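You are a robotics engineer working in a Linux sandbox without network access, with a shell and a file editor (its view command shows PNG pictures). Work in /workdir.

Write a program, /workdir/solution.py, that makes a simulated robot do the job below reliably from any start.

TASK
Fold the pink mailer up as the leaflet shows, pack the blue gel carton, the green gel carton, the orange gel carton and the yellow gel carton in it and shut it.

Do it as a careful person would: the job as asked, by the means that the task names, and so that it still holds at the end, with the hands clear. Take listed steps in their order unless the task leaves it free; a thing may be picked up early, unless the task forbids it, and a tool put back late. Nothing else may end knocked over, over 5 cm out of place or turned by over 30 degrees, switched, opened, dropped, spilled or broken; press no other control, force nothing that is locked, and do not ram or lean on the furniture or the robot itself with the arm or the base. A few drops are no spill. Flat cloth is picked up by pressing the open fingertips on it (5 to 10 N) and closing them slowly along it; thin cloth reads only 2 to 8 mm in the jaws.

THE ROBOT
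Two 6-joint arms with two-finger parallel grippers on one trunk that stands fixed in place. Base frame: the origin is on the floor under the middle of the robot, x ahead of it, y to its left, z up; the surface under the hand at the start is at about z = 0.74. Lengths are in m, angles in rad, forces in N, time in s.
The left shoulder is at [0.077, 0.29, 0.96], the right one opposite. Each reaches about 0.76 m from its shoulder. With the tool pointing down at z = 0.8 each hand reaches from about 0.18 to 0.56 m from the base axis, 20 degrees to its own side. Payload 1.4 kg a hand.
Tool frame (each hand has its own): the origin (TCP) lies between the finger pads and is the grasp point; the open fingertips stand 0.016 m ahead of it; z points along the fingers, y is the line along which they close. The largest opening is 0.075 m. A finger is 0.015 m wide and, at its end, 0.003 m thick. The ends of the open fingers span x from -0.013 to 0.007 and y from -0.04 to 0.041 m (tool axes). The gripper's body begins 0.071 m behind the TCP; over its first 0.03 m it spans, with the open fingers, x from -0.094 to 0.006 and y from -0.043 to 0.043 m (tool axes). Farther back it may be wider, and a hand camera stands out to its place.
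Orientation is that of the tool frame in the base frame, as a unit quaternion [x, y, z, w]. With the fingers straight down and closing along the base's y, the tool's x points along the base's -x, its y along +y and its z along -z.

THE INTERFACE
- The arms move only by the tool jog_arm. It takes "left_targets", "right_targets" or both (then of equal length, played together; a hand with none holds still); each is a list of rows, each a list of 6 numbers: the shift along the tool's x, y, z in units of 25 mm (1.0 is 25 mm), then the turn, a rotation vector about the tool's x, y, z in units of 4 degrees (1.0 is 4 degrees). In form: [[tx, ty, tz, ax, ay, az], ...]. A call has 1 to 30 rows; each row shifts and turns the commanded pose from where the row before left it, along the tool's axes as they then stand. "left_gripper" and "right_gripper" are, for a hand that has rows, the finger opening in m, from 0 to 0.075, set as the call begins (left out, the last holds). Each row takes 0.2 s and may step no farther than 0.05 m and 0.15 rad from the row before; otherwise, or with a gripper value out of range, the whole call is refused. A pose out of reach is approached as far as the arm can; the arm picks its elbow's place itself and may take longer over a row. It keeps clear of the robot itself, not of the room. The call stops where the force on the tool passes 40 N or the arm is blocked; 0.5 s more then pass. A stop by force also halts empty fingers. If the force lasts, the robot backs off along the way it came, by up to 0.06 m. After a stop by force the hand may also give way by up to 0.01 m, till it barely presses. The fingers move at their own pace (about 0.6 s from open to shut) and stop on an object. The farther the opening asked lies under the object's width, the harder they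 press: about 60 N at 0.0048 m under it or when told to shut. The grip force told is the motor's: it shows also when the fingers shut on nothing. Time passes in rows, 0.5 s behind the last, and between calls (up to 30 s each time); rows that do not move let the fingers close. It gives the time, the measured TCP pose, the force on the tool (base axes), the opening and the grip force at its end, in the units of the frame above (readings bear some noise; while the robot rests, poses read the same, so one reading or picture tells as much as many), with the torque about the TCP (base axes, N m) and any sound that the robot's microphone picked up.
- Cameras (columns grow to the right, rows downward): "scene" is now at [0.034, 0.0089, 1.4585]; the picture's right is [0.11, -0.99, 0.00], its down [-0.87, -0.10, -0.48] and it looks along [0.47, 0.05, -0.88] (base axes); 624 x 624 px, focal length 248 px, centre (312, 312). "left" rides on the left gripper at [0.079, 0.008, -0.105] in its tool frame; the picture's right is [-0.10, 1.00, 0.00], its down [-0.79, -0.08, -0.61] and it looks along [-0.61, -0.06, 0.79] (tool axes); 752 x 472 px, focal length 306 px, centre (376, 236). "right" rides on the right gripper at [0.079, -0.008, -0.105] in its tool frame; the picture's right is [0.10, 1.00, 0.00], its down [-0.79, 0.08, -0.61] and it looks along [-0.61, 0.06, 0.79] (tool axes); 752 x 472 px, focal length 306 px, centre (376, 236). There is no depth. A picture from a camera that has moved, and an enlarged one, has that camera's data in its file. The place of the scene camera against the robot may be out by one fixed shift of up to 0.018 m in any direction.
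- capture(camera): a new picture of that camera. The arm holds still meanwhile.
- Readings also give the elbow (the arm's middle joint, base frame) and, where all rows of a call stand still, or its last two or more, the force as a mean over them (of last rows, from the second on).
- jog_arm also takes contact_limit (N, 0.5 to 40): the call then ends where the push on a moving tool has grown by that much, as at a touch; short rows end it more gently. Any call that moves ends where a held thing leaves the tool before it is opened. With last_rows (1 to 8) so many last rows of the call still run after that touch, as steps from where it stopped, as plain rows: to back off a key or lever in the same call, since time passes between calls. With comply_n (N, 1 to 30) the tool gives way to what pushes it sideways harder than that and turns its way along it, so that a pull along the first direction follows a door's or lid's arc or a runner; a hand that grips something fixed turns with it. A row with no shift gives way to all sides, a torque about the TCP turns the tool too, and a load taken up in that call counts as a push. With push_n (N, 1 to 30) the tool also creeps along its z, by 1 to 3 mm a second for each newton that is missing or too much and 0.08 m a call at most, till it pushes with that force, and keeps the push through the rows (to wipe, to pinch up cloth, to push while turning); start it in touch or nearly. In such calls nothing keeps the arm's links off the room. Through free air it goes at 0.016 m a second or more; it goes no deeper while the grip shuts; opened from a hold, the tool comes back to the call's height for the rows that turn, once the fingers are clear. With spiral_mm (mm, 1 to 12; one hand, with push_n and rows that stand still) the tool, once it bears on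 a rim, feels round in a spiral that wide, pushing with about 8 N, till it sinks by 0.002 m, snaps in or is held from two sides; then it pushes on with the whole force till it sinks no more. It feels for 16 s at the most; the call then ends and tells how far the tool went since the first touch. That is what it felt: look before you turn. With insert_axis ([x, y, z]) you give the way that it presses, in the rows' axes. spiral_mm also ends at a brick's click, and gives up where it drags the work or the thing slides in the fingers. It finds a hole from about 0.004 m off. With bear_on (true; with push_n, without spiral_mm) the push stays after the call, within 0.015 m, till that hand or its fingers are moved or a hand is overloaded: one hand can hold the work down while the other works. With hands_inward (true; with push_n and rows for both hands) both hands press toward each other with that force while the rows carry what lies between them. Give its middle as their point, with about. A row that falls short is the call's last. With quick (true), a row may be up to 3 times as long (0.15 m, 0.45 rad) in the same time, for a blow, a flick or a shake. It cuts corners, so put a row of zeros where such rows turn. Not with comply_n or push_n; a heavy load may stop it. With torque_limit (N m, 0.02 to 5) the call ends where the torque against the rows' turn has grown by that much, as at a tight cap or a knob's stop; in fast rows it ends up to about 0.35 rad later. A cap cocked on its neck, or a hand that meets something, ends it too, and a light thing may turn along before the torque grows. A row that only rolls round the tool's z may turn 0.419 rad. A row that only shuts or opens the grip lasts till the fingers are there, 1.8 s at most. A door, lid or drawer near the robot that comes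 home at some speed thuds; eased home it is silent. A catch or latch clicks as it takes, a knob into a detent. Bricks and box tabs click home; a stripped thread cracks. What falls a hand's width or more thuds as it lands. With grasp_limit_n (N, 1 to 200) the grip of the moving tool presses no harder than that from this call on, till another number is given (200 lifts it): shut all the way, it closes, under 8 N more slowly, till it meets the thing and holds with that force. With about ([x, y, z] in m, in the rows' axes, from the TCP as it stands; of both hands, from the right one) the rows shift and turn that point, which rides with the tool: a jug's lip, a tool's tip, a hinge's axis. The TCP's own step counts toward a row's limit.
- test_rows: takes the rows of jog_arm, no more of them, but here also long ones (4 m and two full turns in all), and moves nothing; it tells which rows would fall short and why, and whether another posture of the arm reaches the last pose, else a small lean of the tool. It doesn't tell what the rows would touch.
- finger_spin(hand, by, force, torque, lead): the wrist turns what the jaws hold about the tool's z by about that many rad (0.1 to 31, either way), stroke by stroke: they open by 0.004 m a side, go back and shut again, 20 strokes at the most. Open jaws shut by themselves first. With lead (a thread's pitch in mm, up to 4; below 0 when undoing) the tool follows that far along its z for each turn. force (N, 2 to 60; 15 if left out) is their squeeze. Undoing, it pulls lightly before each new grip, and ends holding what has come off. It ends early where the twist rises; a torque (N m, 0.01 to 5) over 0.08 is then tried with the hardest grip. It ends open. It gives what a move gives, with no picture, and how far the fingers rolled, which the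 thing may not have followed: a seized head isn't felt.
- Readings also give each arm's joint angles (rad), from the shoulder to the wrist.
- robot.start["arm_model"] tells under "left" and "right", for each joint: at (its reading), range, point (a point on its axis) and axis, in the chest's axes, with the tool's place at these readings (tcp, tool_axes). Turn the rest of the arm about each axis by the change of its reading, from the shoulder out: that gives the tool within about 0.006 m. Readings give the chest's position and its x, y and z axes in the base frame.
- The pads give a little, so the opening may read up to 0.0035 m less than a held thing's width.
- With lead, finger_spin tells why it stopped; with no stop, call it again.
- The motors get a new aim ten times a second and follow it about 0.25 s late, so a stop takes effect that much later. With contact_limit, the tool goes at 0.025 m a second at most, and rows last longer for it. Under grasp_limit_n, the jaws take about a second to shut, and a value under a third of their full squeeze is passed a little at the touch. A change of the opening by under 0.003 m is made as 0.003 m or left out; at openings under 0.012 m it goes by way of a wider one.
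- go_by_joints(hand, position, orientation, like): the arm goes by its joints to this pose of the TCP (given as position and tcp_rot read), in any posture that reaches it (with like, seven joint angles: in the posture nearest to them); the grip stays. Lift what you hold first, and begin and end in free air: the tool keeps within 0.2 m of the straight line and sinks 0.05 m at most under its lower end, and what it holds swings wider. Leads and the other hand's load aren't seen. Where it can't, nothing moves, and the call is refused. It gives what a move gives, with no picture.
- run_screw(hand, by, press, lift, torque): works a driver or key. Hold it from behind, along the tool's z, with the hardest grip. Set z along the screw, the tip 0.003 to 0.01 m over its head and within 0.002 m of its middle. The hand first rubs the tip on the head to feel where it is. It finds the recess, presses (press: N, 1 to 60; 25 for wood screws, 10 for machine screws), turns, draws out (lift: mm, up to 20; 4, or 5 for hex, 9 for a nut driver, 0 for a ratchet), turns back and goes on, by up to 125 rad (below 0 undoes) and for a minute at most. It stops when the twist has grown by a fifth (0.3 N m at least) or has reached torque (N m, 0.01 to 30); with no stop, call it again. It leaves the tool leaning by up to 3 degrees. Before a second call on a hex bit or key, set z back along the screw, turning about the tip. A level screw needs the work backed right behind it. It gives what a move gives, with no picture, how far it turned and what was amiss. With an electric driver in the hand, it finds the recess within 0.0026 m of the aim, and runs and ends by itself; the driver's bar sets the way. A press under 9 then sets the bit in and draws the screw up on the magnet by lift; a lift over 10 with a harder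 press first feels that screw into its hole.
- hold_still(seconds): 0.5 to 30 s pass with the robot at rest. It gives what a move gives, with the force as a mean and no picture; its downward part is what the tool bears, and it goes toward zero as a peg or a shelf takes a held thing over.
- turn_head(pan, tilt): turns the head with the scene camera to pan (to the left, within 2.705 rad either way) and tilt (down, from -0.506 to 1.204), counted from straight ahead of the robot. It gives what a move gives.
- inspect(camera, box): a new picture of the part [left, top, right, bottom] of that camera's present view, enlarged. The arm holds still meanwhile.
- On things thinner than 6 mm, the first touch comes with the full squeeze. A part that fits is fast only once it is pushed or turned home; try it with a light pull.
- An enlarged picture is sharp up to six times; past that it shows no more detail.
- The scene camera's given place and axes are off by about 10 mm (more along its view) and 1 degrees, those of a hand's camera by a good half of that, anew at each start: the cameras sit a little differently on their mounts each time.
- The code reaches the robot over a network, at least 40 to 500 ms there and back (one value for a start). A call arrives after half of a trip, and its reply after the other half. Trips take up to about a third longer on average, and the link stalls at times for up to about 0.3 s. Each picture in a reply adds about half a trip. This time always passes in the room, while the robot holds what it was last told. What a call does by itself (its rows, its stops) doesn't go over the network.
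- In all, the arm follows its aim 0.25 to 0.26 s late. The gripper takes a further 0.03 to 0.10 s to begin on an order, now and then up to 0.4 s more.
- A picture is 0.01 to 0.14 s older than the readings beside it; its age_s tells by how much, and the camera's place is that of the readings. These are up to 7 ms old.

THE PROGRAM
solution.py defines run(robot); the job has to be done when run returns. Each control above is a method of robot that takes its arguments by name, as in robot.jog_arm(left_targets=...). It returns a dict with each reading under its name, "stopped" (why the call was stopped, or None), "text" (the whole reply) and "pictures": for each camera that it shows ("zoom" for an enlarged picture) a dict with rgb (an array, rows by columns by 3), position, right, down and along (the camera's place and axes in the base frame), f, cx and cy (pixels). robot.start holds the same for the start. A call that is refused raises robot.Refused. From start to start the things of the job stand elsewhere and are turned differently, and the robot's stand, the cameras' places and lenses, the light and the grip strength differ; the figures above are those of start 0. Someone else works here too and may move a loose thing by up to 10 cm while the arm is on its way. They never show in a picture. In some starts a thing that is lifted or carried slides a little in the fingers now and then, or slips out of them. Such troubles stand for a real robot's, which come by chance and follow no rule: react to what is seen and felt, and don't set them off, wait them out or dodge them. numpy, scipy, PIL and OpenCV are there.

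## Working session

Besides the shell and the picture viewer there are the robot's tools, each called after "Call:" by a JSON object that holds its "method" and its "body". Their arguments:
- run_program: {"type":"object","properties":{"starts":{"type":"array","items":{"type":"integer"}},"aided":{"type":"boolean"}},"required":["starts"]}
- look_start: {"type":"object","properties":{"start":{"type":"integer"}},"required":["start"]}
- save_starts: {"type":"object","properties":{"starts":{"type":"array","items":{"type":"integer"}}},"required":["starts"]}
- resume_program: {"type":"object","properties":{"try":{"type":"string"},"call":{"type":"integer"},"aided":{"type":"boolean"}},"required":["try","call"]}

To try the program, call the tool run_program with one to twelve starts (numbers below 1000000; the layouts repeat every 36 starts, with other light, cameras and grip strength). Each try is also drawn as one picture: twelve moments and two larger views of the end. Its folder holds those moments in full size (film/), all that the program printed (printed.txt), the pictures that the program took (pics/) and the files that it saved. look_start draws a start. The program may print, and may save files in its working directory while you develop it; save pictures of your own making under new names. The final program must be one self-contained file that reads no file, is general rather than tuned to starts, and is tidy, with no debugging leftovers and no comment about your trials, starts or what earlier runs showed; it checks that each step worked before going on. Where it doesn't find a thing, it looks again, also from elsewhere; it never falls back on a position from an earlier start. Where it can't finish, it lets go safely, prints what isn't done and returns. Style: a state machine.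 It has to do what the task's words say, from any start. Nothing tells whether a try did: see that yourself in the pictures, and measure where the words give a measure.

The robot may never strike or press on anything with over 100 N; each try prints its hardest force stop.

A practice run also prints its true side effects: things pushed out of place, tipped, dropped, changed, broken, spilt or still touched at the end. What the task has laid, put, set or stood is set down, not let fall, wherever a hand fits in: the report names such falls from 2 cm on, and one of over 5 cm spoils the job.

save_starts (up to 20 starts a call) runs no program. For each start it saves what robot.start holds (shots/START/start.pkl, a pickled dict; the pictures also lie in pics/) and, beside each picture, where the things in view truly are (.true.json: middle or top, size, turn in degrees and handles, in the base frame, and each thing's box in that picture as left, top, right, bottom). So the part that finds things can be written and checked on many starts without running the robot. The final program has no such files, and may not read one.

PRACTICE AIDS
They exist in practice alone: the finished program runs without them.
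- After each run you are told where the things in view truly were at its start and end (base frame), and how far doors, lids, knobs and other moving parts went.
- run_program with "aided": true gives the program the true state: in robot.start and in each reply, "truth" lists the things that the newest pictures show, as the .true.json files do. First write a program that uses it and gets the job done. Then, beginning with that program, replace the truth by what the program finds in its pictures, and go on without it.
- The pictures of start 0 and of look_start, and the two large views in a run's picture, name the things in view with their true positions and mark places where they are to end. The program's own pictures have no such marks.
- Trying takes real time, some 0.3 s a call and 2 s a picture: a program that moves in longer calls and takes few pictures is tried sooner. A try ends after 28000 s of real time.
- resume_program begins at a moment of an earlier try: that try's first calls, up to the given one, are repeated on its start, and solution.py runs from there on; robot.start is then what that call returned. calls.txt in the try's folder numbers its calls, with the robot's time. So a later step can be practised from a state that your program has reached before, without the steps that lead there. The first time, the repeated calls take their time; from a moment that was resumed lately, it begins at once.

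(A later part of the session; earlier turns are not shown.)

```bash
cd /workdir && cat src/38_steps.py src/40_motion.py
```

```text
# ---------------------------------------------------------------- the choices for each step
# A choice is a track for the working arm and, where the mailer has to be held, one for the other arm.


def with_holder(track, us, vs, height=BOARD, press=HOLD_PRESS):
    count = len(track.stations)
    shapes = [track.stations[k].mailer for k in (0, count // 3, count // 2, count - 5, count - 1)]
    return track, hold_track(shapes, [(u, v, height) for u in us for v in vs], press)


def on_wall(track, side):
    return with_holder(track, [side * 105.5], [-45, -25, -5, 15], WALL + 4.0, 24.0)


def choices(step, side, name, angles):
    """The ways to do a step."""
    away = [-side * u for u in (70, 45, 20)], [-30, 0, 30]
    if step == 'pry front':
        return [(pry_track(angles, 'front', 63.0, [-90.0, -60, -30, 30, 60, 90], 45 * DEG), None)]
    if step == 'fold front':
        return [(front_track(angles, lead * DEG, OVERFOLD), None) for lead in (0, 15, 30, 45)]
    if step == 'pry ear':
        return [(pry_track(angles, ear_names(side)[1], 62.2, [85.0, 92, 100], 48 * DEG, 12.0), None)]
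    if step == 'raise back':
        return [(back_track(angles, side, 0.0, 62 * DEG), None)]
    if step == 'fold back':
        return [(back_track(angles, side, lead * DEG, OVERFOLD - DEG), None) for lead in (0, 20)]
    if step == 'pry side':
        return [(pry_track(angles, flap_names(side)[2], 60.8, [-12.0, 0, 12], 40 * DEG, 15.0), None),
                (pry_track(angles, flap_names(side)[2], 63.6, [-35.0, 35], 40 * DEG, 15.0), None)]
    if step == 'fold ear':
        return [with_holder(ear_track(angles, name, 150 * DEG), [-70, -35, 0, 35, 70], [-30, 0, 30])]
    if step == 'lift side':
        return [with_holder(lift_track(angles, side, steepness), *away) for steepness in (1, 0.85)]
    if step == 'curl side':
        return [(curl_track(angles, side, 83 * DEG), None)]
    if step == 'roll first':
        upright, cinch = {**angles, 'front': 91 * DEG, 'back': 91 * DEG}, cinch_track(angles, -side)
        return [(roll_track(upright, side, steepness), cinch) for steepness in (1, 0.85)]
    if step == 'roll side':
        return [with_holder(roll_track(angles, side, steepness), *away) for steepness in (1, 0.85)]
    if step == 'fold wing':
        return [with_holder(wing_track(angles, side, 148 * DEG), [-35 * side, 0, 35 * side, 70 * side], [-30, 0, 30])]
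    if step == 'fold tuck':
        return [with_holder(tuck_track(angles, 122 * DEG, lean * DEG), [-70, -35, 0, 35, 70], [-35, -10]) for lean in (32, 42)]
    if step == 'close':
        return [(closing_track(angles), None)]
    return [(shut_track(angles), None)]
# ---------------------------------------------------------------- moving the arms

NOMINAL_MOUNT = {1: ((79.0, 7.6, -105.2), (-28.45, -31.36, 91.84)), -1: ((79.0, -8.0, -104.2), (-30.55, -27.71, 81.17))}
FLEX_PER_NM = np.array([0, 0, 0, 0.6, 0.6, 0.6]) * DEG
MOST_BIAS = np.array([0.06, 0.06, 0.06, 0.12, 0.12, 0.08])
STICTION = np.array([0.26, 0.70, 0.44, 0.41, 0.44, 0.40]) * DEG


class Arm:
    """One arm. Postures are true joint angles: the readings corrected by what its camera has shown."""

    def __init__(self, name, side):
        self.name, self.side = name, side
        self.offsets = np.zeros(6)
        place, rotation = NOMINAL_MOUNT[side]
        self.mount = np.array(place), turn(np.array(rotation) * DEG)
        self.reading = self.command = self.aim = self.load = None
        self.gap = self.opening = 75.0
        self.lean, self.bias = np.zeros(6), np.zeros(6)
        self.adrift = True

    def read(self, reply):
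        angles = reply[self.name + '_joint angles']
        self.reading = np.array([-self.side * angles[0], angles[1], angles[3], angles[4],
                                 self.side * (angles[5] - np.pi / 2), -self.side * angles[6]])
        self.gap = 1000 * reply[self.name + '_finger_gap']

    def true(self, reading):
        return reading + self.offsets - FLEX_PER_NM * gravity_load(reading)

    def as_read(self, q):
        return q - self.offsets + FLEX_PER_NM * gravity_load(q)

    @property
    def q(self):
        return self.true(self.reading)

    @property
    def pose(self):
        return tool_pose(self.q, self.side)

    @property
    def lag(self):
        """From where the fingertips are to where they are meant to be."""
        tcp, axes = tool_pose(self.aim, self.side)
        return tcp + axes @ TIP - self.point()

    def point(self, spot=TIP):
        tcp, axes = self.pose
        return tcp + axes @ spot

    def posture(self, point, axes, spot=TIP):
        """The posture that brings a spot of the tool to a point."""
        return joints_for(point - apply(axes, spot), axes, self.side)

    def balls(self):
        return arm_balls(self.q, self.side, self.gap)

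    def commands(self, path, force=None, spot=TIP):
        """Commands that take the soft, sticking joints along a path while a spot of the tool pushes with a force."""
        leans = []
        for step in np.diff(np.vstack([self.aim, path]), axis=0):
            self.lean = np.clip(self.lean + step / (0.08 * DEG), -1, 1)
            leans.append(self.lean)
        self.aim = path[-1]
        commands = self.as_read(path) + STICTION * np.array(leans) + self.bias
        if force is not None:
            rates = spot_rates(path, self.side, np.reshape(spot, (-1, 1, 3)))
            commands = commands + apply(rates, np.asarray(force, float)) / STIFFNESS
        return commands

    def correct(self):
        """Push harder toward where the arm is meant to be, up to a limit."""
        error = self.aim - self.q
        self.bias = np.clip(self.bias + error - np.clip(error, -0.1 * DEG, 0.1 * DEG), -MOST_BIAS, MOST_BIAS)

    def rows_to(self, commands):
        """Rows of jog_arm that lead from the present command through the given ones."""
        places, axes = tool_pose(np.vstack([self.command, commands]), self.side)
        back = np.swapaxes(axes[:-1], 1, 2)
        return np.c_[apply(back, np.diff(places, axis=0)) / 25, turn_vector(back @ axes[1:]) / (4 * DEG)].tolist()


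class Body:
    """Both arms and the link to the robot."""

    def __init__(self, robot):
        self.robot = robot
        self.arms = self.left, self.right = Arm('left', 1), Arm('right', -1)
        self.heard = ''
        self.log = []  #DBG
        self.take(robot.start)
        for arm in self.arms:
            arm.command, arm.aim = arm.reading, arm.q

    def other(self, arm):
        return self.arms[arm is self.left]

    def take(self, reply):
        self.reply = reply
        self.heard += reply.get('heard') or ''
        for arm in self.arms:
            arm.read(reply)
            self.log.append((arm.name, arm.command, arm.reading, reply['t'], reply.get('stopped')))  #DBG

    def anchor(self, arm, reading):
        """Give the arm an absolute command, so that the rows start from a known pose."""
        tcp, axes = tool_pose(reading, arm.side)
        arm.command, arm.adrift = reading, False
        self.take(self.robot.go_by_joints(hand=arm.name, position=(tcp / 1000).tolist(),
                                          orientation=Rotation.from_matrix(axes).as_quat().tolist()))
        arm.aim = arm.true(reading)

    def move(self, arm, path, force=None, spot=TIP, **options):
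        self.send({arm: arm.commands(np.atleast_2d(path), force, spot)}, **options)

    def wait(self, seconds):
        self.take(self.robot.hold_still(seconds=seconds))

    def settle(self, arm, tolerance=0.7):
        """Nudge a free arm until its readings are where it is meant to be."""
        for _ in range(4):
            error = arm.aim - arm.q
            if np.linalg.norm(error * JOINT_REACH) < 1.5 * tolerance:
                break
            wrong = abs(error * JOINT_REACH) > tolerance / 2
            lean = np.where(wrong, np.sign(error), arm.lean)
            step = wrong * error + 0.85 * STICTION * (lean - arm.lean)
            arm.lean = lean
            self.send({arm: np.array([arm.command + step] * 2)})

    def send(self, commands, **options):
        """Play joint commands (one a row) for one or both arms."""
        count = max(map(len, commands.values()))
        commands = {arm: rows[np.minimum(np.arange(count), len(rows) - 1)] for arm, rows in commands.items()}
        sizes = np.max([np.linalg.norm(np.reshape(arm.rows_to(rows), (-1, 2, 3)), axis=2).max(1)
                        for arm, rows in commands.items()], axis=0)
        clock = np.r_[0, np.cumsum(np.floor(sizes / 1.8) + 1)]
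        ticks = np.arange(1, clock[-1] + 1)
        commands = {arm: np.stack([np.interp(ticks, clock, column) for column in np.vstack([arm.command, rows]).T], 1)
                    for arm, rows in commands.items()}
        first = 0
        while first < len(ticks):
            call, parts = dict(options), {arm: rows[first:first + 30] for arm, rows in commands.items()}
            for arm, part in parts.items():
                call[arm.name + '_targets'], call[arm.name + '_gripper'] = arm.rows_to(part), arm.opening / 1000
                arm.command = part[-1]
            self.take(self.robot.jog_arm(**call))
            stopped, first = self.reply['stopped'], first + 30
            if stopped or 'short by' in self.reply['text']:
                for arm in commands:
                    arm.command, arm.adrift = arm.reading, True
                if not stopped or 'left the tool' not in stopped or any(arm.load is not None for arm in commands):
                    for arm in commands:
                        arm.aim = arm.q
                    raise Trouble(f"the arm was stopped: {stopped or self.reply['text']}")
                first += int(re.search(r'row (\d+)', stopped)[1]) - 31


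def timed(path, scene, side, gap):
    """Postures along a path, one for each row; the rows are the shorter, the nearer the arm is to something."""
    fine = np.vstack([path[0]] + [joint_line(a, b, 5.0) for a, b in zip(path, path[1:])])
    step = np.clip(0.5 * minimum_filter1d(scene.room(fine[1:], side, gap, 80.0), 15), 9.0, 40.0)
    places, axes = tool_pose(fine, side)
    turns = np.linalg.norm(turn_vector(np.swapaxes(axes[:-1], 1, 2) @ axes[1:]), axis=1)
    cost = np.maximum(np.linalg.norm(np.diff(places, axis=0), axis=1) / step, turns / np.minimum(0.11, step / 150))
    clock = np.r_[0, np.cumsum(cost + 1e-9)]
    ticks = np.linspace(0, clock[-1], int(clock[-1]) + 2)[1:]
    return np.stack([np.interp(ticks, clock, column) for column in fine.T], 1)


def straight(corners, side, step, turn_step=3 * DEG):
    """Postures, one for each row, that take the fingertips along straight lines through some postures.

    Also gives for each how many corners lie behind it.
    """
    tcp, axes = tool_pose(np.asarray(corners), side)
    tips, turns = tcp + axes @ TIP, turn_vector(np.swapaxes(axes[:-1], 1, 2) @ axes[1:])
    rows = np.maximum(np.linalg.norm(np.diff(tips, axis=0), axis=1) / step, np.linalg.norm(turns, axis=1) / turn_step)
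    clock = np.r_[0, np.cumsum(rows + 1e-6)]
    progress = np.interp(np.linspace(0, clock[-1], int(clock[-1]) + 2)[1:], clock, np.arange(len(tips)))
    k = np.minimum(progress.astype(int), len(turns) - 1)
    share = (progress - k)[:, None]
    axes = axes[k] @ turn(turns[k] * share)
    path = joints_for(tips[k] + share * (tips[k + 1] - tips[k]) - axes @ TIP, axes, side)
    return np.where(np.isnan(path), np.asarray(corners)[k + 1], path), progress


def between(values, progress):
    values = np.asarray(values, float)
    return np.stack([np.interp(progress, np.arange(len(values)), column) for column in values.T], -1)
```

```bash
cd /workdir && cat src/60_hands.py exp/common.py exp/a.py; cat dev/mock.py build.py
```

```text
# ---------------------------------------------------------------- carrying out the tracks

PARKED = np.array([1.2, 0.1, 1.7, 1.3, 0.0, 0.0])


class Hands:
    """Takes the arms along their plans."""

    def __init__(self, body):
        self.body, self.mailer, self.blocks = body, None, []

    def arm(self, plan):
        return self.body.arms[plan.side < 0]

    def go(self, arm, q, load=None, room=32.0):
        scene = Scene(self.mailer, self.blocks, self.body.other(arm).balls(), load)
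        self.body.move(arm, timed(find_path(scene, arm.side, arm.opening, arm.aim, q, room), scene, arm.side, arm.opening))

    def park(self, arm):
        parked = PARKED * (arm.side, 1, 1, 1, 1, 1)
        if abs(arm.aim - parked).max() > 0.05:
            self.go(arm, parked)

    def slide(self, arm, corners, step=8.0, **options):
        """Take the fingertips along straight lines from where they are through some postures."""
        self.body.move(arm, straight([arm.aim, *corners], arm.side, step)[0], **options)

    def stay(self, arm, rows, force=None, spot=TIP, **options):
        self.body.move(arm, [arm.aim] * rows, force, spot, **options)

    def draw_back(self, arm, distance):
        tcp, axes = tool_pose(arm.aim, arm.side)
        q = joints_for(tcp - distance * axes[:, 2], axes, arm.side)
        self.slide(arm, [q if joint_room(q) > 0 else joints_for(tcp + distance * UP, axes, arm.side)])

    def reach(self, plan):
        """Bring an arm to the second station of its plan."""
        arm = self.arm(plan)
        arm.opening = plan.track.stations[0].gap
        self.go(arm, plan.q[0])
        self.slide(arm, plan.q[1:2], grasp_limit_n=200)
        self.body.settle(arm)
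        return arm

    def pry(self, plan):
        """Lift a flat panel by its edge far enough to leave it standing off the table."""
        arm, body, facts = self.reach(plan), self.body, plan.track.facts
        panel, width, inner = PANELS[facts['name']], facts['width'], facts['inner'][plan.ways[0]]
        tcp, axes = tool_pose(plan.q[2], arm.side)
        rolls = np.arange(0, facts['top'] + BOARD / width, 1.5 * DEG)
        path = arm.posture(tcp + axes @ (TIP + inner),
                           turn(np.multiply.outer(rolls, self.mailer.way(panel.parent, panel.axis))) @ axes, TIP + inner)
        presses = np.outer(pry_press(facts['squeeze'], rolls), -UP)
        press = presses[0]
        body.move(arm, [plan.q[2]] * 3, press / 4, TIP - 0.3 * inner)
        arm.opening = width - 1
        self.stay(arm, 2, press / 4, TIP - 0.3 * inner)
        self.stay(arm, 4, np.outer([0.4, 0.7, 1, 1], press), TIP + 0.2 * inner)
        arm.opening = width - 16
        self.stay(arm, 4, press, TIP + 0.2 * inner, grasp_limit_n=facts['squeeze'])
        self.stay(arm, 3, press, TIP + np.outer([0.5, 0.8, 1], inner))
        self.note('shut', arm)  #DBG
        for part in np.array_split(np.arange(len(path)), 3):
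            if arm.gap > arm.opening + 0.8:
                body.move(arm, path[part], presses[part], TIP + inner)
                press = presses[part[-1]]
                self.note('roll', arm)  #DBG
        if arm.gap > arm.opening + 0.8:
            body.wait(6)
        self.stay(arm, 5, np.outer([0.8, 0.6, 0.4, 0.2, 0.1], press), TIP + inner)
        arm.opening = min(arm.gap + 6, 75.0)
        self.stay(arm, 2)
        self.draw_back(arm, 35.0)
        self.note('off', arm)  #DBG

    def pushes(self, plan, first, last, step=4.0):
        """Postures, forces and their spots for the rows from one station of a plan to another."""
        stations, ways = plan.track.stations[first:last + 1], plan.ways[first:last + 1]
        path, progress = straight(plan.q[np.r_[first:last + 1, last]], plan.side, step, step * 0.6 * DEG)
        forces = [np.zeros(3) if station.force is None else self.mailer.axes @ station.force for station in stations]
        return path, between(forces, progress), between([s.spot[way] for s, way in zip(stations, ways)], progress)

    def follow(self, plan, first, last, **options):
        self.body.move(self.arm(plan), *self.pushes(plan, first, last), **options)
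        self.note('at %d' % last, self.arm(plan))  #DBG

    def steer(self, plan, first, last, rows=5):
        """Follow stations in short moves, and after each make up for what the card has pushed the arm aside."""
        arm, (path, forces, spots) = self.arm(plan), self.pushes(plan, first, last)
        start, end = (plan.track.stations[k].gap for k in (first, last))
        count = min(len(path), max(1 + len(path) // (rows + 1), int(abs(end - start) / 5)))
        for part in np.array_split(np.arange(len(path)), count):
            gap = start + (end - start) * (part.mean() + 1) / len(path)
            arm.opening = 0.0 if gap < 6 else max(gap, 12.5)
            self.body.move(arm, path[part], forces[part], spots[part])
            arm.correct()
        self.note('at %d' % last, arm)  #DBG

    def relax(self, arm):
        for share in (0.5, 0.0):
            arm.bias = share * arm.bias
            self.stay(arm, 1)

    def pinch(self, arm, q, force=200):
        """Shut the fingers on a panel while going to a posture."""
        arm.opening = 0.0
        self.body.move(arm, np.r_[np.linspace(arm.aim, q, 4)[1:], [q] * 3], grasp_limit_n=force)
        self.note('pinch', arm)  #DBG
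        if not 0.3 * BOARD < arm.gap < 3 * BOARD:
            raise Trouble('the fingers missed the card')

    def overfold(self, plan, force=200):
        """Pinch a wall and fold it far over, wait till its crease has given, bring it back and let go."""
        arm, top = self.reach(plan), len(plan.q) - 6
        self.pinch(arm, plan.q[2], force)
        for k in range(2, top, 2):
            self.follow(plan, k, min(k + 2, top))
        self.body.wait(9)
        self.note('held', arm, True)  #DBG
        self.follow(plan, top, top + 4)
        arm.opening = plan.track.stations[-1].gap
        self.stay(arm, 2)
        self.slide(arm, plan.q[-1:])
        self.note('off', arm)  #DBG

    def hold(self, plan):
        """Press the mailer down, and follow the stations that are left with the same force."""
        arm, stations = self.reach(plan), plan.track.stations
        force, spot = stations[2].force, stations[2].spot[plan.ways[2]]
        self.slide(arm, plan.q[2:3], 4.0)
        self.note('touch', arm)  #DBG
        self.stay(arm, 6, np.outer([0.15, 0.3, 0.5, 0.75, 1, 1], force), spot)
        self.note('hold', arm)  #DBG
        for k in range(3, len(stations) - 1):
            force = force + np.clip(0.2 * arm.lag * (1, 1, 0), -1, 1)
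            arm.opening = stations[k].gap
            self.body.move(arm, plan.q[k], force, spot)
            self.note('cinch', arm)  #DBG

    def unhold(self, plan):
        arm, station = self.arm(plan), plan.track.stations[2]
        self.stay(arm, 5, np.outer([0.75, 0.5, 0.3, 0.15, 0], station.force), station.spot[plan.ways[2]])
        self.slide(arm, plan.q[-1:])

    def work(self, action, plan, holder=None):
        """Carry out a plan, with the other hand holding the mailer if there is a plan for that."""
        if holder:
            self.hold(holder)
        result = action(plan)
        if holder:
            self.unhold(holder)
        return result

    def stroke(self, plan):
        """Push a panel far over with the fingertips and wait till its crease has given."""
        arm, top = self.reach(plan), len(plan.q) - 5
        for k in range(1, top, 3):
            self.steer(plan, k, min(k + 3, top))
        for _ in range(3):
            self.body.wait(2)
            arm.correct()
            self.stay(arm, 1, *[part[-1] for part in self.pushes(plan, top, top)[1:]])
        self.note('held', arm, True)  #DBG
        self.steer(plan, top, top + 3)
        self.relax(arm)
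        self.slide(arm, plan.q[-1:])

    def roll(self, plan):
        """Roll a side flap over the ears and squeeze the double wall till its tabs have clicked."""
        arm, stations, self.body.heard = self.reach(plan), plan.track.stations, ''
        for k in range(1, len(stations) - 4):
            self.steer(plan, k, k + 1)
            if np.linalg.norm(arm.lag) > 15:
                raise Trouble('the side wall is stuck')
        self.relax(arm)
        for squeeze in (6, 9, 6):
            if self.body.heard.count('click') < 2:
                self.seat(plan, squeeze)
        arm.opening = stations[-1].gap
        self.stay(arm, 2)
        self.slide(arm, plan.q[-2:])
        return self.body.heard.count('click') >= 2

    def seat(self, plan, squeeze):
        """Squeeze a double wall flat, then stroke it downward with a light grip."""
        arm, press = self.arm(plan), plan.track.stations[-3].force
        arm.opening = 0.0
        self.stay(arm, 4, grasp_limit_n=200)
        self.note('squeezed', arm)  #DBG
        self.stay(arm, 4, grasp_limit_n=squeeze)
        self.body.move(arm, np.linspace(arm.aim, plan.q[-3], 5)[1:], np.outer([0.4, 0.7, 1, 1], press))
        self.stay(arm, 4, np.outer([1, 0.7, 0.3, 0], press))
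        self.note('seated', arm)  #DBG
        arm.opening = plan.track.stations[-1].gap
        self.stay(arm, 2)
        self.slide(arm, plan.q[-2:-1], grasp_limit_n=200)

    def close(self, plan):
        """Bring the lid down with its tuck flap bent in, and press it home."""
        arm, home = self.reach(plan), len(plan.q) - 3
        for k in range(1, home):
            self.steer(plan, k, k + 1)
        self.body.wait(10)
        self.note('held', arm, True)  #DBG
        self.steer(plan, home, home + 1)
        self.relax(arm)
        self.slide(arm, plan.q[-1:])

    def drag(self, plan, end):
        """Take the mailer by its front wall and slide it over the table."""
        arm = self.reach(plan)
        self.pinch(arm, plan.q[2])
        self.slide(arm, plan.q[3:-2], 6.0)
        self.body.settle(arm)
        self.mailer, arm.opening = end, plan.track.stations[-1].gap
        self.stay(arm, 2)
        self.note('dragged', arm)  #DBG
        self.slide(arm, plan.q[-1:])
import pickle
np.set_printoptions(suppress=True,precision=1,linewidth=200)
CAL7={'left':([0.75,-0.16,0.75,-0.67,-1.69,0.77],[-1.8,8.24,6.56],[0.07,0.05,-0.29]),'right':([0.62,0.39,-1.41,1.72,-2.81,1.28],[0.89,-0.66,3.35],[0.26,0.22,0.41])}
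TRUE_NAMES={'front':'front wall','back':'back wall','tuck':'tuck flap'}
def true_name(n):
    n=TRUE_NAMES.get(n,n).replace('outer','outer wall').replace('inner','inner wall').replace(' top',' wall top').replace(' wing',' lid wing')
    return 'pink mailer '+n
KNOWN={}
def true_mailer(truth):
    for t in truth: KNOWN[t['name']]=t
    m=KNOWN['pink mailer']; ang={}
    for n in PANELS:
        t=KNOWN.get(true_name(n))
        if t and 'now' in t: ang[n]=t['now']*DEG
    for w,kids in(('front',['left front ear','right front ear']),('back',['left back ear','right back ear'])):
        v=[np.arcsin(min(1,abs(t['axis'][2]))) if abs(t['axis'][2])<.7 else np.arccos(np.hypot(*t['axis'][:2])) for t in truth if t['name'] in map(true_name,kids) and 'axis' in t]
        if v and true_name(w) not in [t['name'] for t in truth] and ang.get(w,0)<88*DEG: ang[w]=np.mean(v); KNOWN[true_name(w)]={'now':ang[w]/DEG}; truth.append({'name':true_name(w),'now':ang[w]/DEG})
    yaw=m['yaw']*DEG
    ts=[t for t in truth if 'pivot' in t and t['name'] in map(true_name,('front','back','left outer','right outer'))]
    c=np.array(m['centre'][:2])*1000
    if len(ts)>=3:
        nom={true_name('front'):(0,-66.5),true_name('back'):(0,66.5),true_name('left outer'):(-108.3,0),true_name('right outer'):(108.3,0)}
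        A=np.array([nom[t['name']] for t in ts]+[(0,0)]); B=np.array([t['pivot'][:2] for t in ts]+[m['centre'][:2]])*1000
        a,b=A-A.mean(0),B-B.mean(0); y2=np.arctan2((a[:,0]*b[:,1]-a[:,1]*b[:,0]).sum(),(a*b).sum())
        if abs(np.angle(np.exp(1j*(y2-yaw))))<DEG: yaw=y2; c=B.mean(0)-about(2,yaw)[:2,:2]@A.mean(0)
    return Mailer.lying(*c,yaw,ang)
class Lab(Hands):
    def __init__(s,robot,cal=CAL7):
        s.robot=robot; b=Body(robot); Hands.__init__(s,b); s.mock='Mock' in str(robot)
        for arm in b.arms:
            arm.offsets=np.array(cal[arm.name][0])*DEG; arm.aim=arm.q
        truth=robot.capture(camera='scene')['truth']
        s.mailer=true_mailer(robot.start.get('truth',[])+truth)
        s.blocks=[Block(np.array(t['centre'])*1000,(100,60,45),t['yaw']*DEG) for t in truth if 'gel carton' in t['name']]
        for arm in b.arms: b.anchor(arm,arm.reading)
        take=b.take; keys=set(b.reply)
        def loud(r):
            take(r)
            for l in r['text'].splitlines():
                if any(w in l.lower() for w in('sound','click','heard','thud','micro')): print('   SOUND t%.0f'%r['t'],l[:150])
        b.take=loud
    def angles(s,m,tr=None):
        seen=None if tr is None else {t['name'] for t in tr}; old=getattr(s,'shown',{})
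        ks=[k for k,v in m.angles.items() if (abs(v)>1.5*DEG if tr is None else true_name(k) in seen and abs(v-old.get(k,0))>0.6*DEG)]
        s.shown={**old,**{k:m.angles[k] for k in ks}}
        return ' '.join('%s=%.0f'%(k.replace('left ','L').replace('right ','R').replace(' ear','E'),m.angles[k]/DEG) for k in ks)
    quiet=()
    def note(s,tag,arm,pic=False):
        if tag.split()[0] in s.quiet: true_mailer(s.body.reply.get('truth',[])); return
        r=s.body.reply; tr=s.robot.capture(camera='scene' if pic is True else pic)['truth'] if pic else r.get('truth',[]); m=true_mailer(tr)
        t,R=tool_pose(arm.aim,arm.side); A=about(2,s.mailer.heading); c=np.array(KNOWN['pink mailer']['centre'])*1000
        f=lambda v:' '.join('%.0f'%x for x in v@A)
        print(f' {tag:8s}{arm.name[0]} t{r["t"]:.0f} gap {arm.gap:.1f} lag',f(arm.point()-t-R@TIP),'rot',f(turn_vector(arm.pose[1]@R.T)/DEG),'F',f(np.linalg.lstsq(spot_rates(arm.q,arm.side,TIP)/(STICTION*STIFFNESS)[:,None],(arm.command-arm.reading)/STICTION,rcond=None)[0]),'|',s.angles(m,tr),'| moved',f(c-s.mailer.place),'%.0f'%((m.heading-s.mailer.heading)/DEG))
    def clear(s,expect={}):
        for arm in s.body.arms: s.park(arm)
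        tr=s.robot.capture(camera='scene')['truth']; s.mailer=true_mailer(tr); seen={t['name'] for t in tr}
        guess={k:v for k,v in expect.items() if true_name(k) not in seen and (s.mock or abs(KNOWN.get(true_name(k),{}).get('now',999)-v)>25)}
        for k,v in guess.items(): KNOWN[true_name(k)]={'now':v}
        s.mailer=s.mailer.folded({k:v*DEG for k,v in guess.items()}); s.mailer=s.mailer.folded({k:0.0 for k,v in s.mailer.angles.items() if abs(v)<3*DEG})
        if s.mock: s.expect={**getattr(s,'expect',{}),**{k:v*DEG for k,v in expect.items()}}; s.mailer=s.mailer.folded(s.expect)
        print('seen',s.mailer.place[:2],'lid %.1f'%(s.mailer.heading/DEG+90),' '.join(w for w in s.angles(s.mailer).split() if not(s.mailer.angles['left outer']>1.5<s.mailer.angles['right outer'] and re.search('front|back|outer|top|inner',w))),*(['guessed',len(guess)] if guess else []),'t',s.body.reply['t'])
    def drag_to(s,x,y,lid):
        a=np.array([*s.mailer.place[:2],s.mailer.heading]); b=np.array([x,y,(lid-90)*DEG])
        ms=[Mailer.lying(*p,s.mailer.angles) for p in np.linspace(a,b,6)]
        ps=[drag_track(s.mailer.angles,6).solve(ms[:1]*2+ms+ms[-1:]*2,sd,s.blocks) for sd in(1,-1)]
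        s.drag(min([p for p in ps if p],key=lambda p:p.cost),ms[-1])
    def pick(s,options):
        out=[]
        for t,h in options:
            for side in(1,-1):
                p=solve_pair(t,h,s.mailer,side,s.blocks) if h else (t.solve(s.mailer,side,s.blocks),)
                if p and p[0]: out.append(p)
        if not out: raise Trouble('no plan')
        best=min(out,key=lambda p:sum(x.cost for x in p))
        for p in best:
            k=min(2,len(p.q)-2); t,R=tool_pose(p.q[k],p.side); print('plan',SIDES[-p.side],'cost %.2f'%p.cost,'tip',(t+R@TIP-s.mailer.place)@s.mailer.axes,'z',R[:,2]@s.mailer.axes*10,'x',R[:,0]@s.mailer.axes*10,*(['bend',(p.track.facts['bend'][p.ways]/DEG).round().astype(int)] if 'bend' in p.track.facts else []))
        return best
def run(robot):
    lab=Lab(robot)
    try: lab.clear(); steps(lab)
    except Trouble as e: print('TROUBLE',e)
    finally: pickle.dump(lab.body.log,open('log.pkl','wb'))
def shapes_of(t):
    n=len(t.stations); return [t.stations[i].mailer for i in [0,n//3,n//2,n-5,n-1]]
def grid(us,vs): return [(u,v) for u in us for v in vs]
BOX={'front':89,'back':89,**{f'{s} {k}':v for s in('left','right') for k,v in {'outer':90,'top':82,'inner':98,'front ear':90,'back ear':90}.items()}}
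def steps(lab):
    C=lambda step,sd=0,n=None:lab.pick(choices(step,sd,n,lab.mailer.angles))
    lab.clear(BOX)
    lab.quiet=('touch','hold','pinch')
    lab.work(lab.overfold,*C('fold tuck')); lab.clear({**BOX,'tuck':70,'lid':-14})
    lab.quiet=('touch','hold','pinch','at')
    for sd in(1,-1):
        lab.work(lab.stroke,*C('fold wing',sd)); lab.clear({**BOX,SIDES[sd]+' wing':88})
        print({k:round(KNOWN[true_name(k)]['now']) for k in('lid','tuck','left wing','right wing') if true_name(k) in KNOWN})
def run(robot):
    lab=Lab(robot)
    try: steps(lab)
    except Trouble as e: print('TROUBLE',e)
"""dry run of solution.py against an ideal arm with no physics"""
import sys,pickle,runpy,copy,time,os; sys.path.insert(0,'/workdir/dev')
import json
from core import *
class Refused(Exception): pass
class Mock:
    Refused=Refused
    def __init__(s,n):
        s.start=pickle.load(open(f'/workdir/shots/{n}/start.pkl','rb'))
        s.start['truth']=json.load(open(f'/workdir/shots/{n}/pics/000_scene.true.json'))['things']
        s.pose={h:[np.array(s.start[h+'_position'])*1000,Rotation.from_quat(s.start[h+'_tcp_rot']).as_matrix()] for h in('left','right')}
        s.q={h:joints_for(*s.pose[h],sd) for h,sd in(('left',1),('right',-1))}; s.gap={'left':.075,'right':.075}; s.t=0; s.calls=0
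    def reply(s):
        r=dict(s.start); r.update(t=s.t,stopped=None,text=''); s.calls+=1
        for h,sd in(('left',1),('right',-1)):
            q=joints_for(*s.pose[h],sd); q=s.q[h]=np.clip(s.q[h],q-STICTION,q+STICTION); r[h+'_joint angles']=[-sd*q[0],q[1],0,q[2],q[3],np.pi/2+sd*q[4],-sd*q[5]]; r[h+'_finger_gap']=s.gap[h]
        return r
    def jog_arm(s,**k):
        for h,sd in(('left',1),('right',-1)):
            rows=k.get(h+'_targets') or []
            assert len(rows)<=30
            for r in np.array(rows):
                assert np.linalg.norm(r[:3])*25<=50 and np.linalg.norm(r[3:])*4*DEG<=0.15,r
                p,R=s.pose[h]; s.pose[h]=[p+R@r[:3]*25,R@turn(r[3:]*4*DEG)]
                q=joints_for(*s.pose[h],sd); s.q[h]=np.clip(s.q[h],q-STICTION,q+STICTION); assert joint_room(q)>-0.002 or (q[2]>0.26 and joint_room(np.r_[q[:2],1,q[3:]])>-0.002),(h,q)
            if h+'_gripper' in k: s.gap[h]=k[h+'_gripper'] or 0.0027; assert 0<=s.gap[h]<=0.075
        s.t+=0.7+0.2*max(len(k.get(h+'_targets') or []) for h in s.gap); return s.reply()
    def go_by_joints(s,hand,position,orientation,like=None):
        s.pose[hand]=[np.array(position)*1000,Rotation.from_quat(orientation).as_matrix()]; return s.reply()
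    def hold_still(s,seconds): s.t+=seconds; return s.reply()
    def turn_head(s,**k): return s.reply()
    def capture(s,camera): return dict(pictures={camera:s.start['pictures'][camera]},truth=s.start['truth'])
    def inspect(s,camera,box): return dict(pictures={'zoom':s.start['pictures'][camera]},truth=s.start['truth'])
if len(sys.argv)>2 and sys.argv[-1][0]=="@":
    POSE=[float(x) for x in sys.argv.pop()[1:].split(",")]; _i=Mock.__init__
    def _init(s,n):
        _i(s,n); s.start["truth"]=[t for t in s.start["truth"] if "pivot" not in t]
        for t in s.start["truth"]:
            if t["name"]=="pink mailer": t["centre"]=[POSE[0]/1000,POSE[1]/1000,.741]; t["yaw"]=POSE[2]-90
    Mock.__init__=_init
if __name__=='__main__':
    os.makedirs('/tmp/mock',exist_ok=True); os.chdir('/tmp/mock')
    for n in sys.argv[1:]:
        t=time.time(); r=Mock(int(n)); runpy.run_path('/workdir/solution.py')['run'](r); print('start',n,'sim',round(r.t),'calls',r.calls,'cpu',round(time.time()-t,1))
import sys,glob
read=lambda ps,keep: '\n\n'.join(''.join(l for l in open(p) if keep or not l.rstrip().endswith('#DBG')).rstrip()+'\n' for p in ps)
core=sorted(glob.glob('/workdir/src/[0-9]*.py')); final=sys.argv[1:]==['final']
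parts=core if final else core+sys.argv[1:]
open('/workdir/solution.py','w').write(read(parts,not final))
open('/workdir/dev/core.py','w').write(read(core,True))
compile(open('/workdir/solution.py').read(),'solution.py','exec')
```

```bash
cd /workdir; tail -3 runs/053_start7/calls.txt; ls runs/053_start7; cat dev/f7.py dev/lay.py; cat dev/mont.py dev/p.sh
```

```text
820 1872.0 s jog_arm
821 1874.7 s jog_arm
822 1875.2 s capture
calls.txt
film
film.png
pics
printed.txt
solution.py
from f5 import *
from lay import things
A=SEQ['BOX2'][4]; A.update(lid=-17*DEG,tuck=62*DEG)
def cartons(n):
    T=things(n); cs=[Block(np.array(t['centre'])*1000,CARTON-(0,5,3),t['yaw']*DEG) for k,t in T.items() if 'gel carton' in k]
    return sorted(cs,key=lambda c:min(np.hypot(*(c.middle-arm_base(s))[:2]) for s in(1,-1)))
def bestp(ts,m,bl):
    ps=[p for t in ts for sd in(1,-1) for p in[t.solve(m,sd,bl)] if p]
    return min(ps,key=lambda p:p.cost) if ps else None
if __name__=='__main__':
  x,y,lid=eval(sys.argv[1]); m=Mailer.lying(x,y,(lid-90)*DEG,A)
  for n in eval(sys.argv[2]):
    cs=cartons(n); out=[]; t0=time.time()
    for i,c in enumerate(cs):
        bl=cs[i+1:]; ps=[bestp([pack_track(m,c,k)],m,bl) for k in range(4)]
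        s=''.join('-' if not p else 'LR'[p.side<0] for p in ps)
        if '-' in s:
            p=bestp([fetch_track(m,c,(380,250*sd),-sd*h*DEG) for sd in(1,-1) for h in(10,190)],m,bl); s+=' f'+('-' if not p else '%s%.2f'%('LR'[p.side<0],p.cost))
            if not p or p.cost>.5: p=bestp([rake_track(m,c,w,70) for w in(1,-1)],m,bl); s+=' r'+('-' if not p else '%s%.2f'%('LR'[p.side<0],p.cost))
        out.append('%-19s'%s)
    print('%2d'%n,*out,flush=True)
import json,glob,numpy as np
def things(n):
    out={}
    for f in sorted(glob.glob(f'/workdir/shots/{n}/pics/*.true.json')):
        for t in json.load(open(f))['things']: out[t['name']]=t
    return out
if __name__=='__main__':
  for n in range(36):
    T=things(n); m=T['pink mailer']; s='%2d m(%d,%d,%d)'%(n,m['centre'][0]*1000,m['centre'][1]*1000,m['yaw']+90)
    for k,t in T.items():
        if 'gel carton' in k:
            c=np.array(t['centre'][:2])*1000; sd=np.sign(c[1]); d=c-(60,300*sd); a=(t['yaw']-np.degrees(np.arctan2(d[1],d[0]))+90)%180-90
            s+=' %s(%d,%d r%d a%d)'%(k[0],*c,np.hypot(*d),a)
    print(s)
import sys,glob
from PIL import Image,ImageDraw
run=sorted(glob.glob(f'/workdir/runs/{sys.argv[1]}*'))[-1]
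pat=sys.argv[2] if len(sys.argv)>2 else 'zoom'
w=int(sys.argv[3]) if len(sys.argv)>3 else 500
fs=[f for f in sorted(glob.glob(run+'/pics/*.png')) if any(p in f.split('/')[-1] for p in pat.split(',')) and '000_' not in f]
if len(sys.argv)>4: fs=eval('fs['+sys.argv[4]+']')
n=max(1,min(len(fs),1600//w)); ims=[Image.open(f) for f in fs]
h=max(int(i.height*w/i.width) for i in ims)
W=Image.new('RGB',(w*n,h*((len(fs)+n-1)//n)))
for i,(f,im) in enumerate(zip(fs,ims)):
    im=im.resize((w,int(im.height*w/im.width)),Image.LANCZOS); ImageDraw.Draw(im).text((3,3),f.split('/')[-1][:-4],fill=(0,0,255)); W.paste(im,(w*(i%n),h*(i//n)))
W.save('/workdir/pics/a.png')
#!/bin/bash
# print the newest run's output compactly
r=$(ls -d /workdir/runs/${1:-}* | tail -1); echo $r; sed -e 's/ guessed \[.*\]//' $r/printed.txt | cut -c1-${2:-190}; tail -1 $r/calls.txt
```

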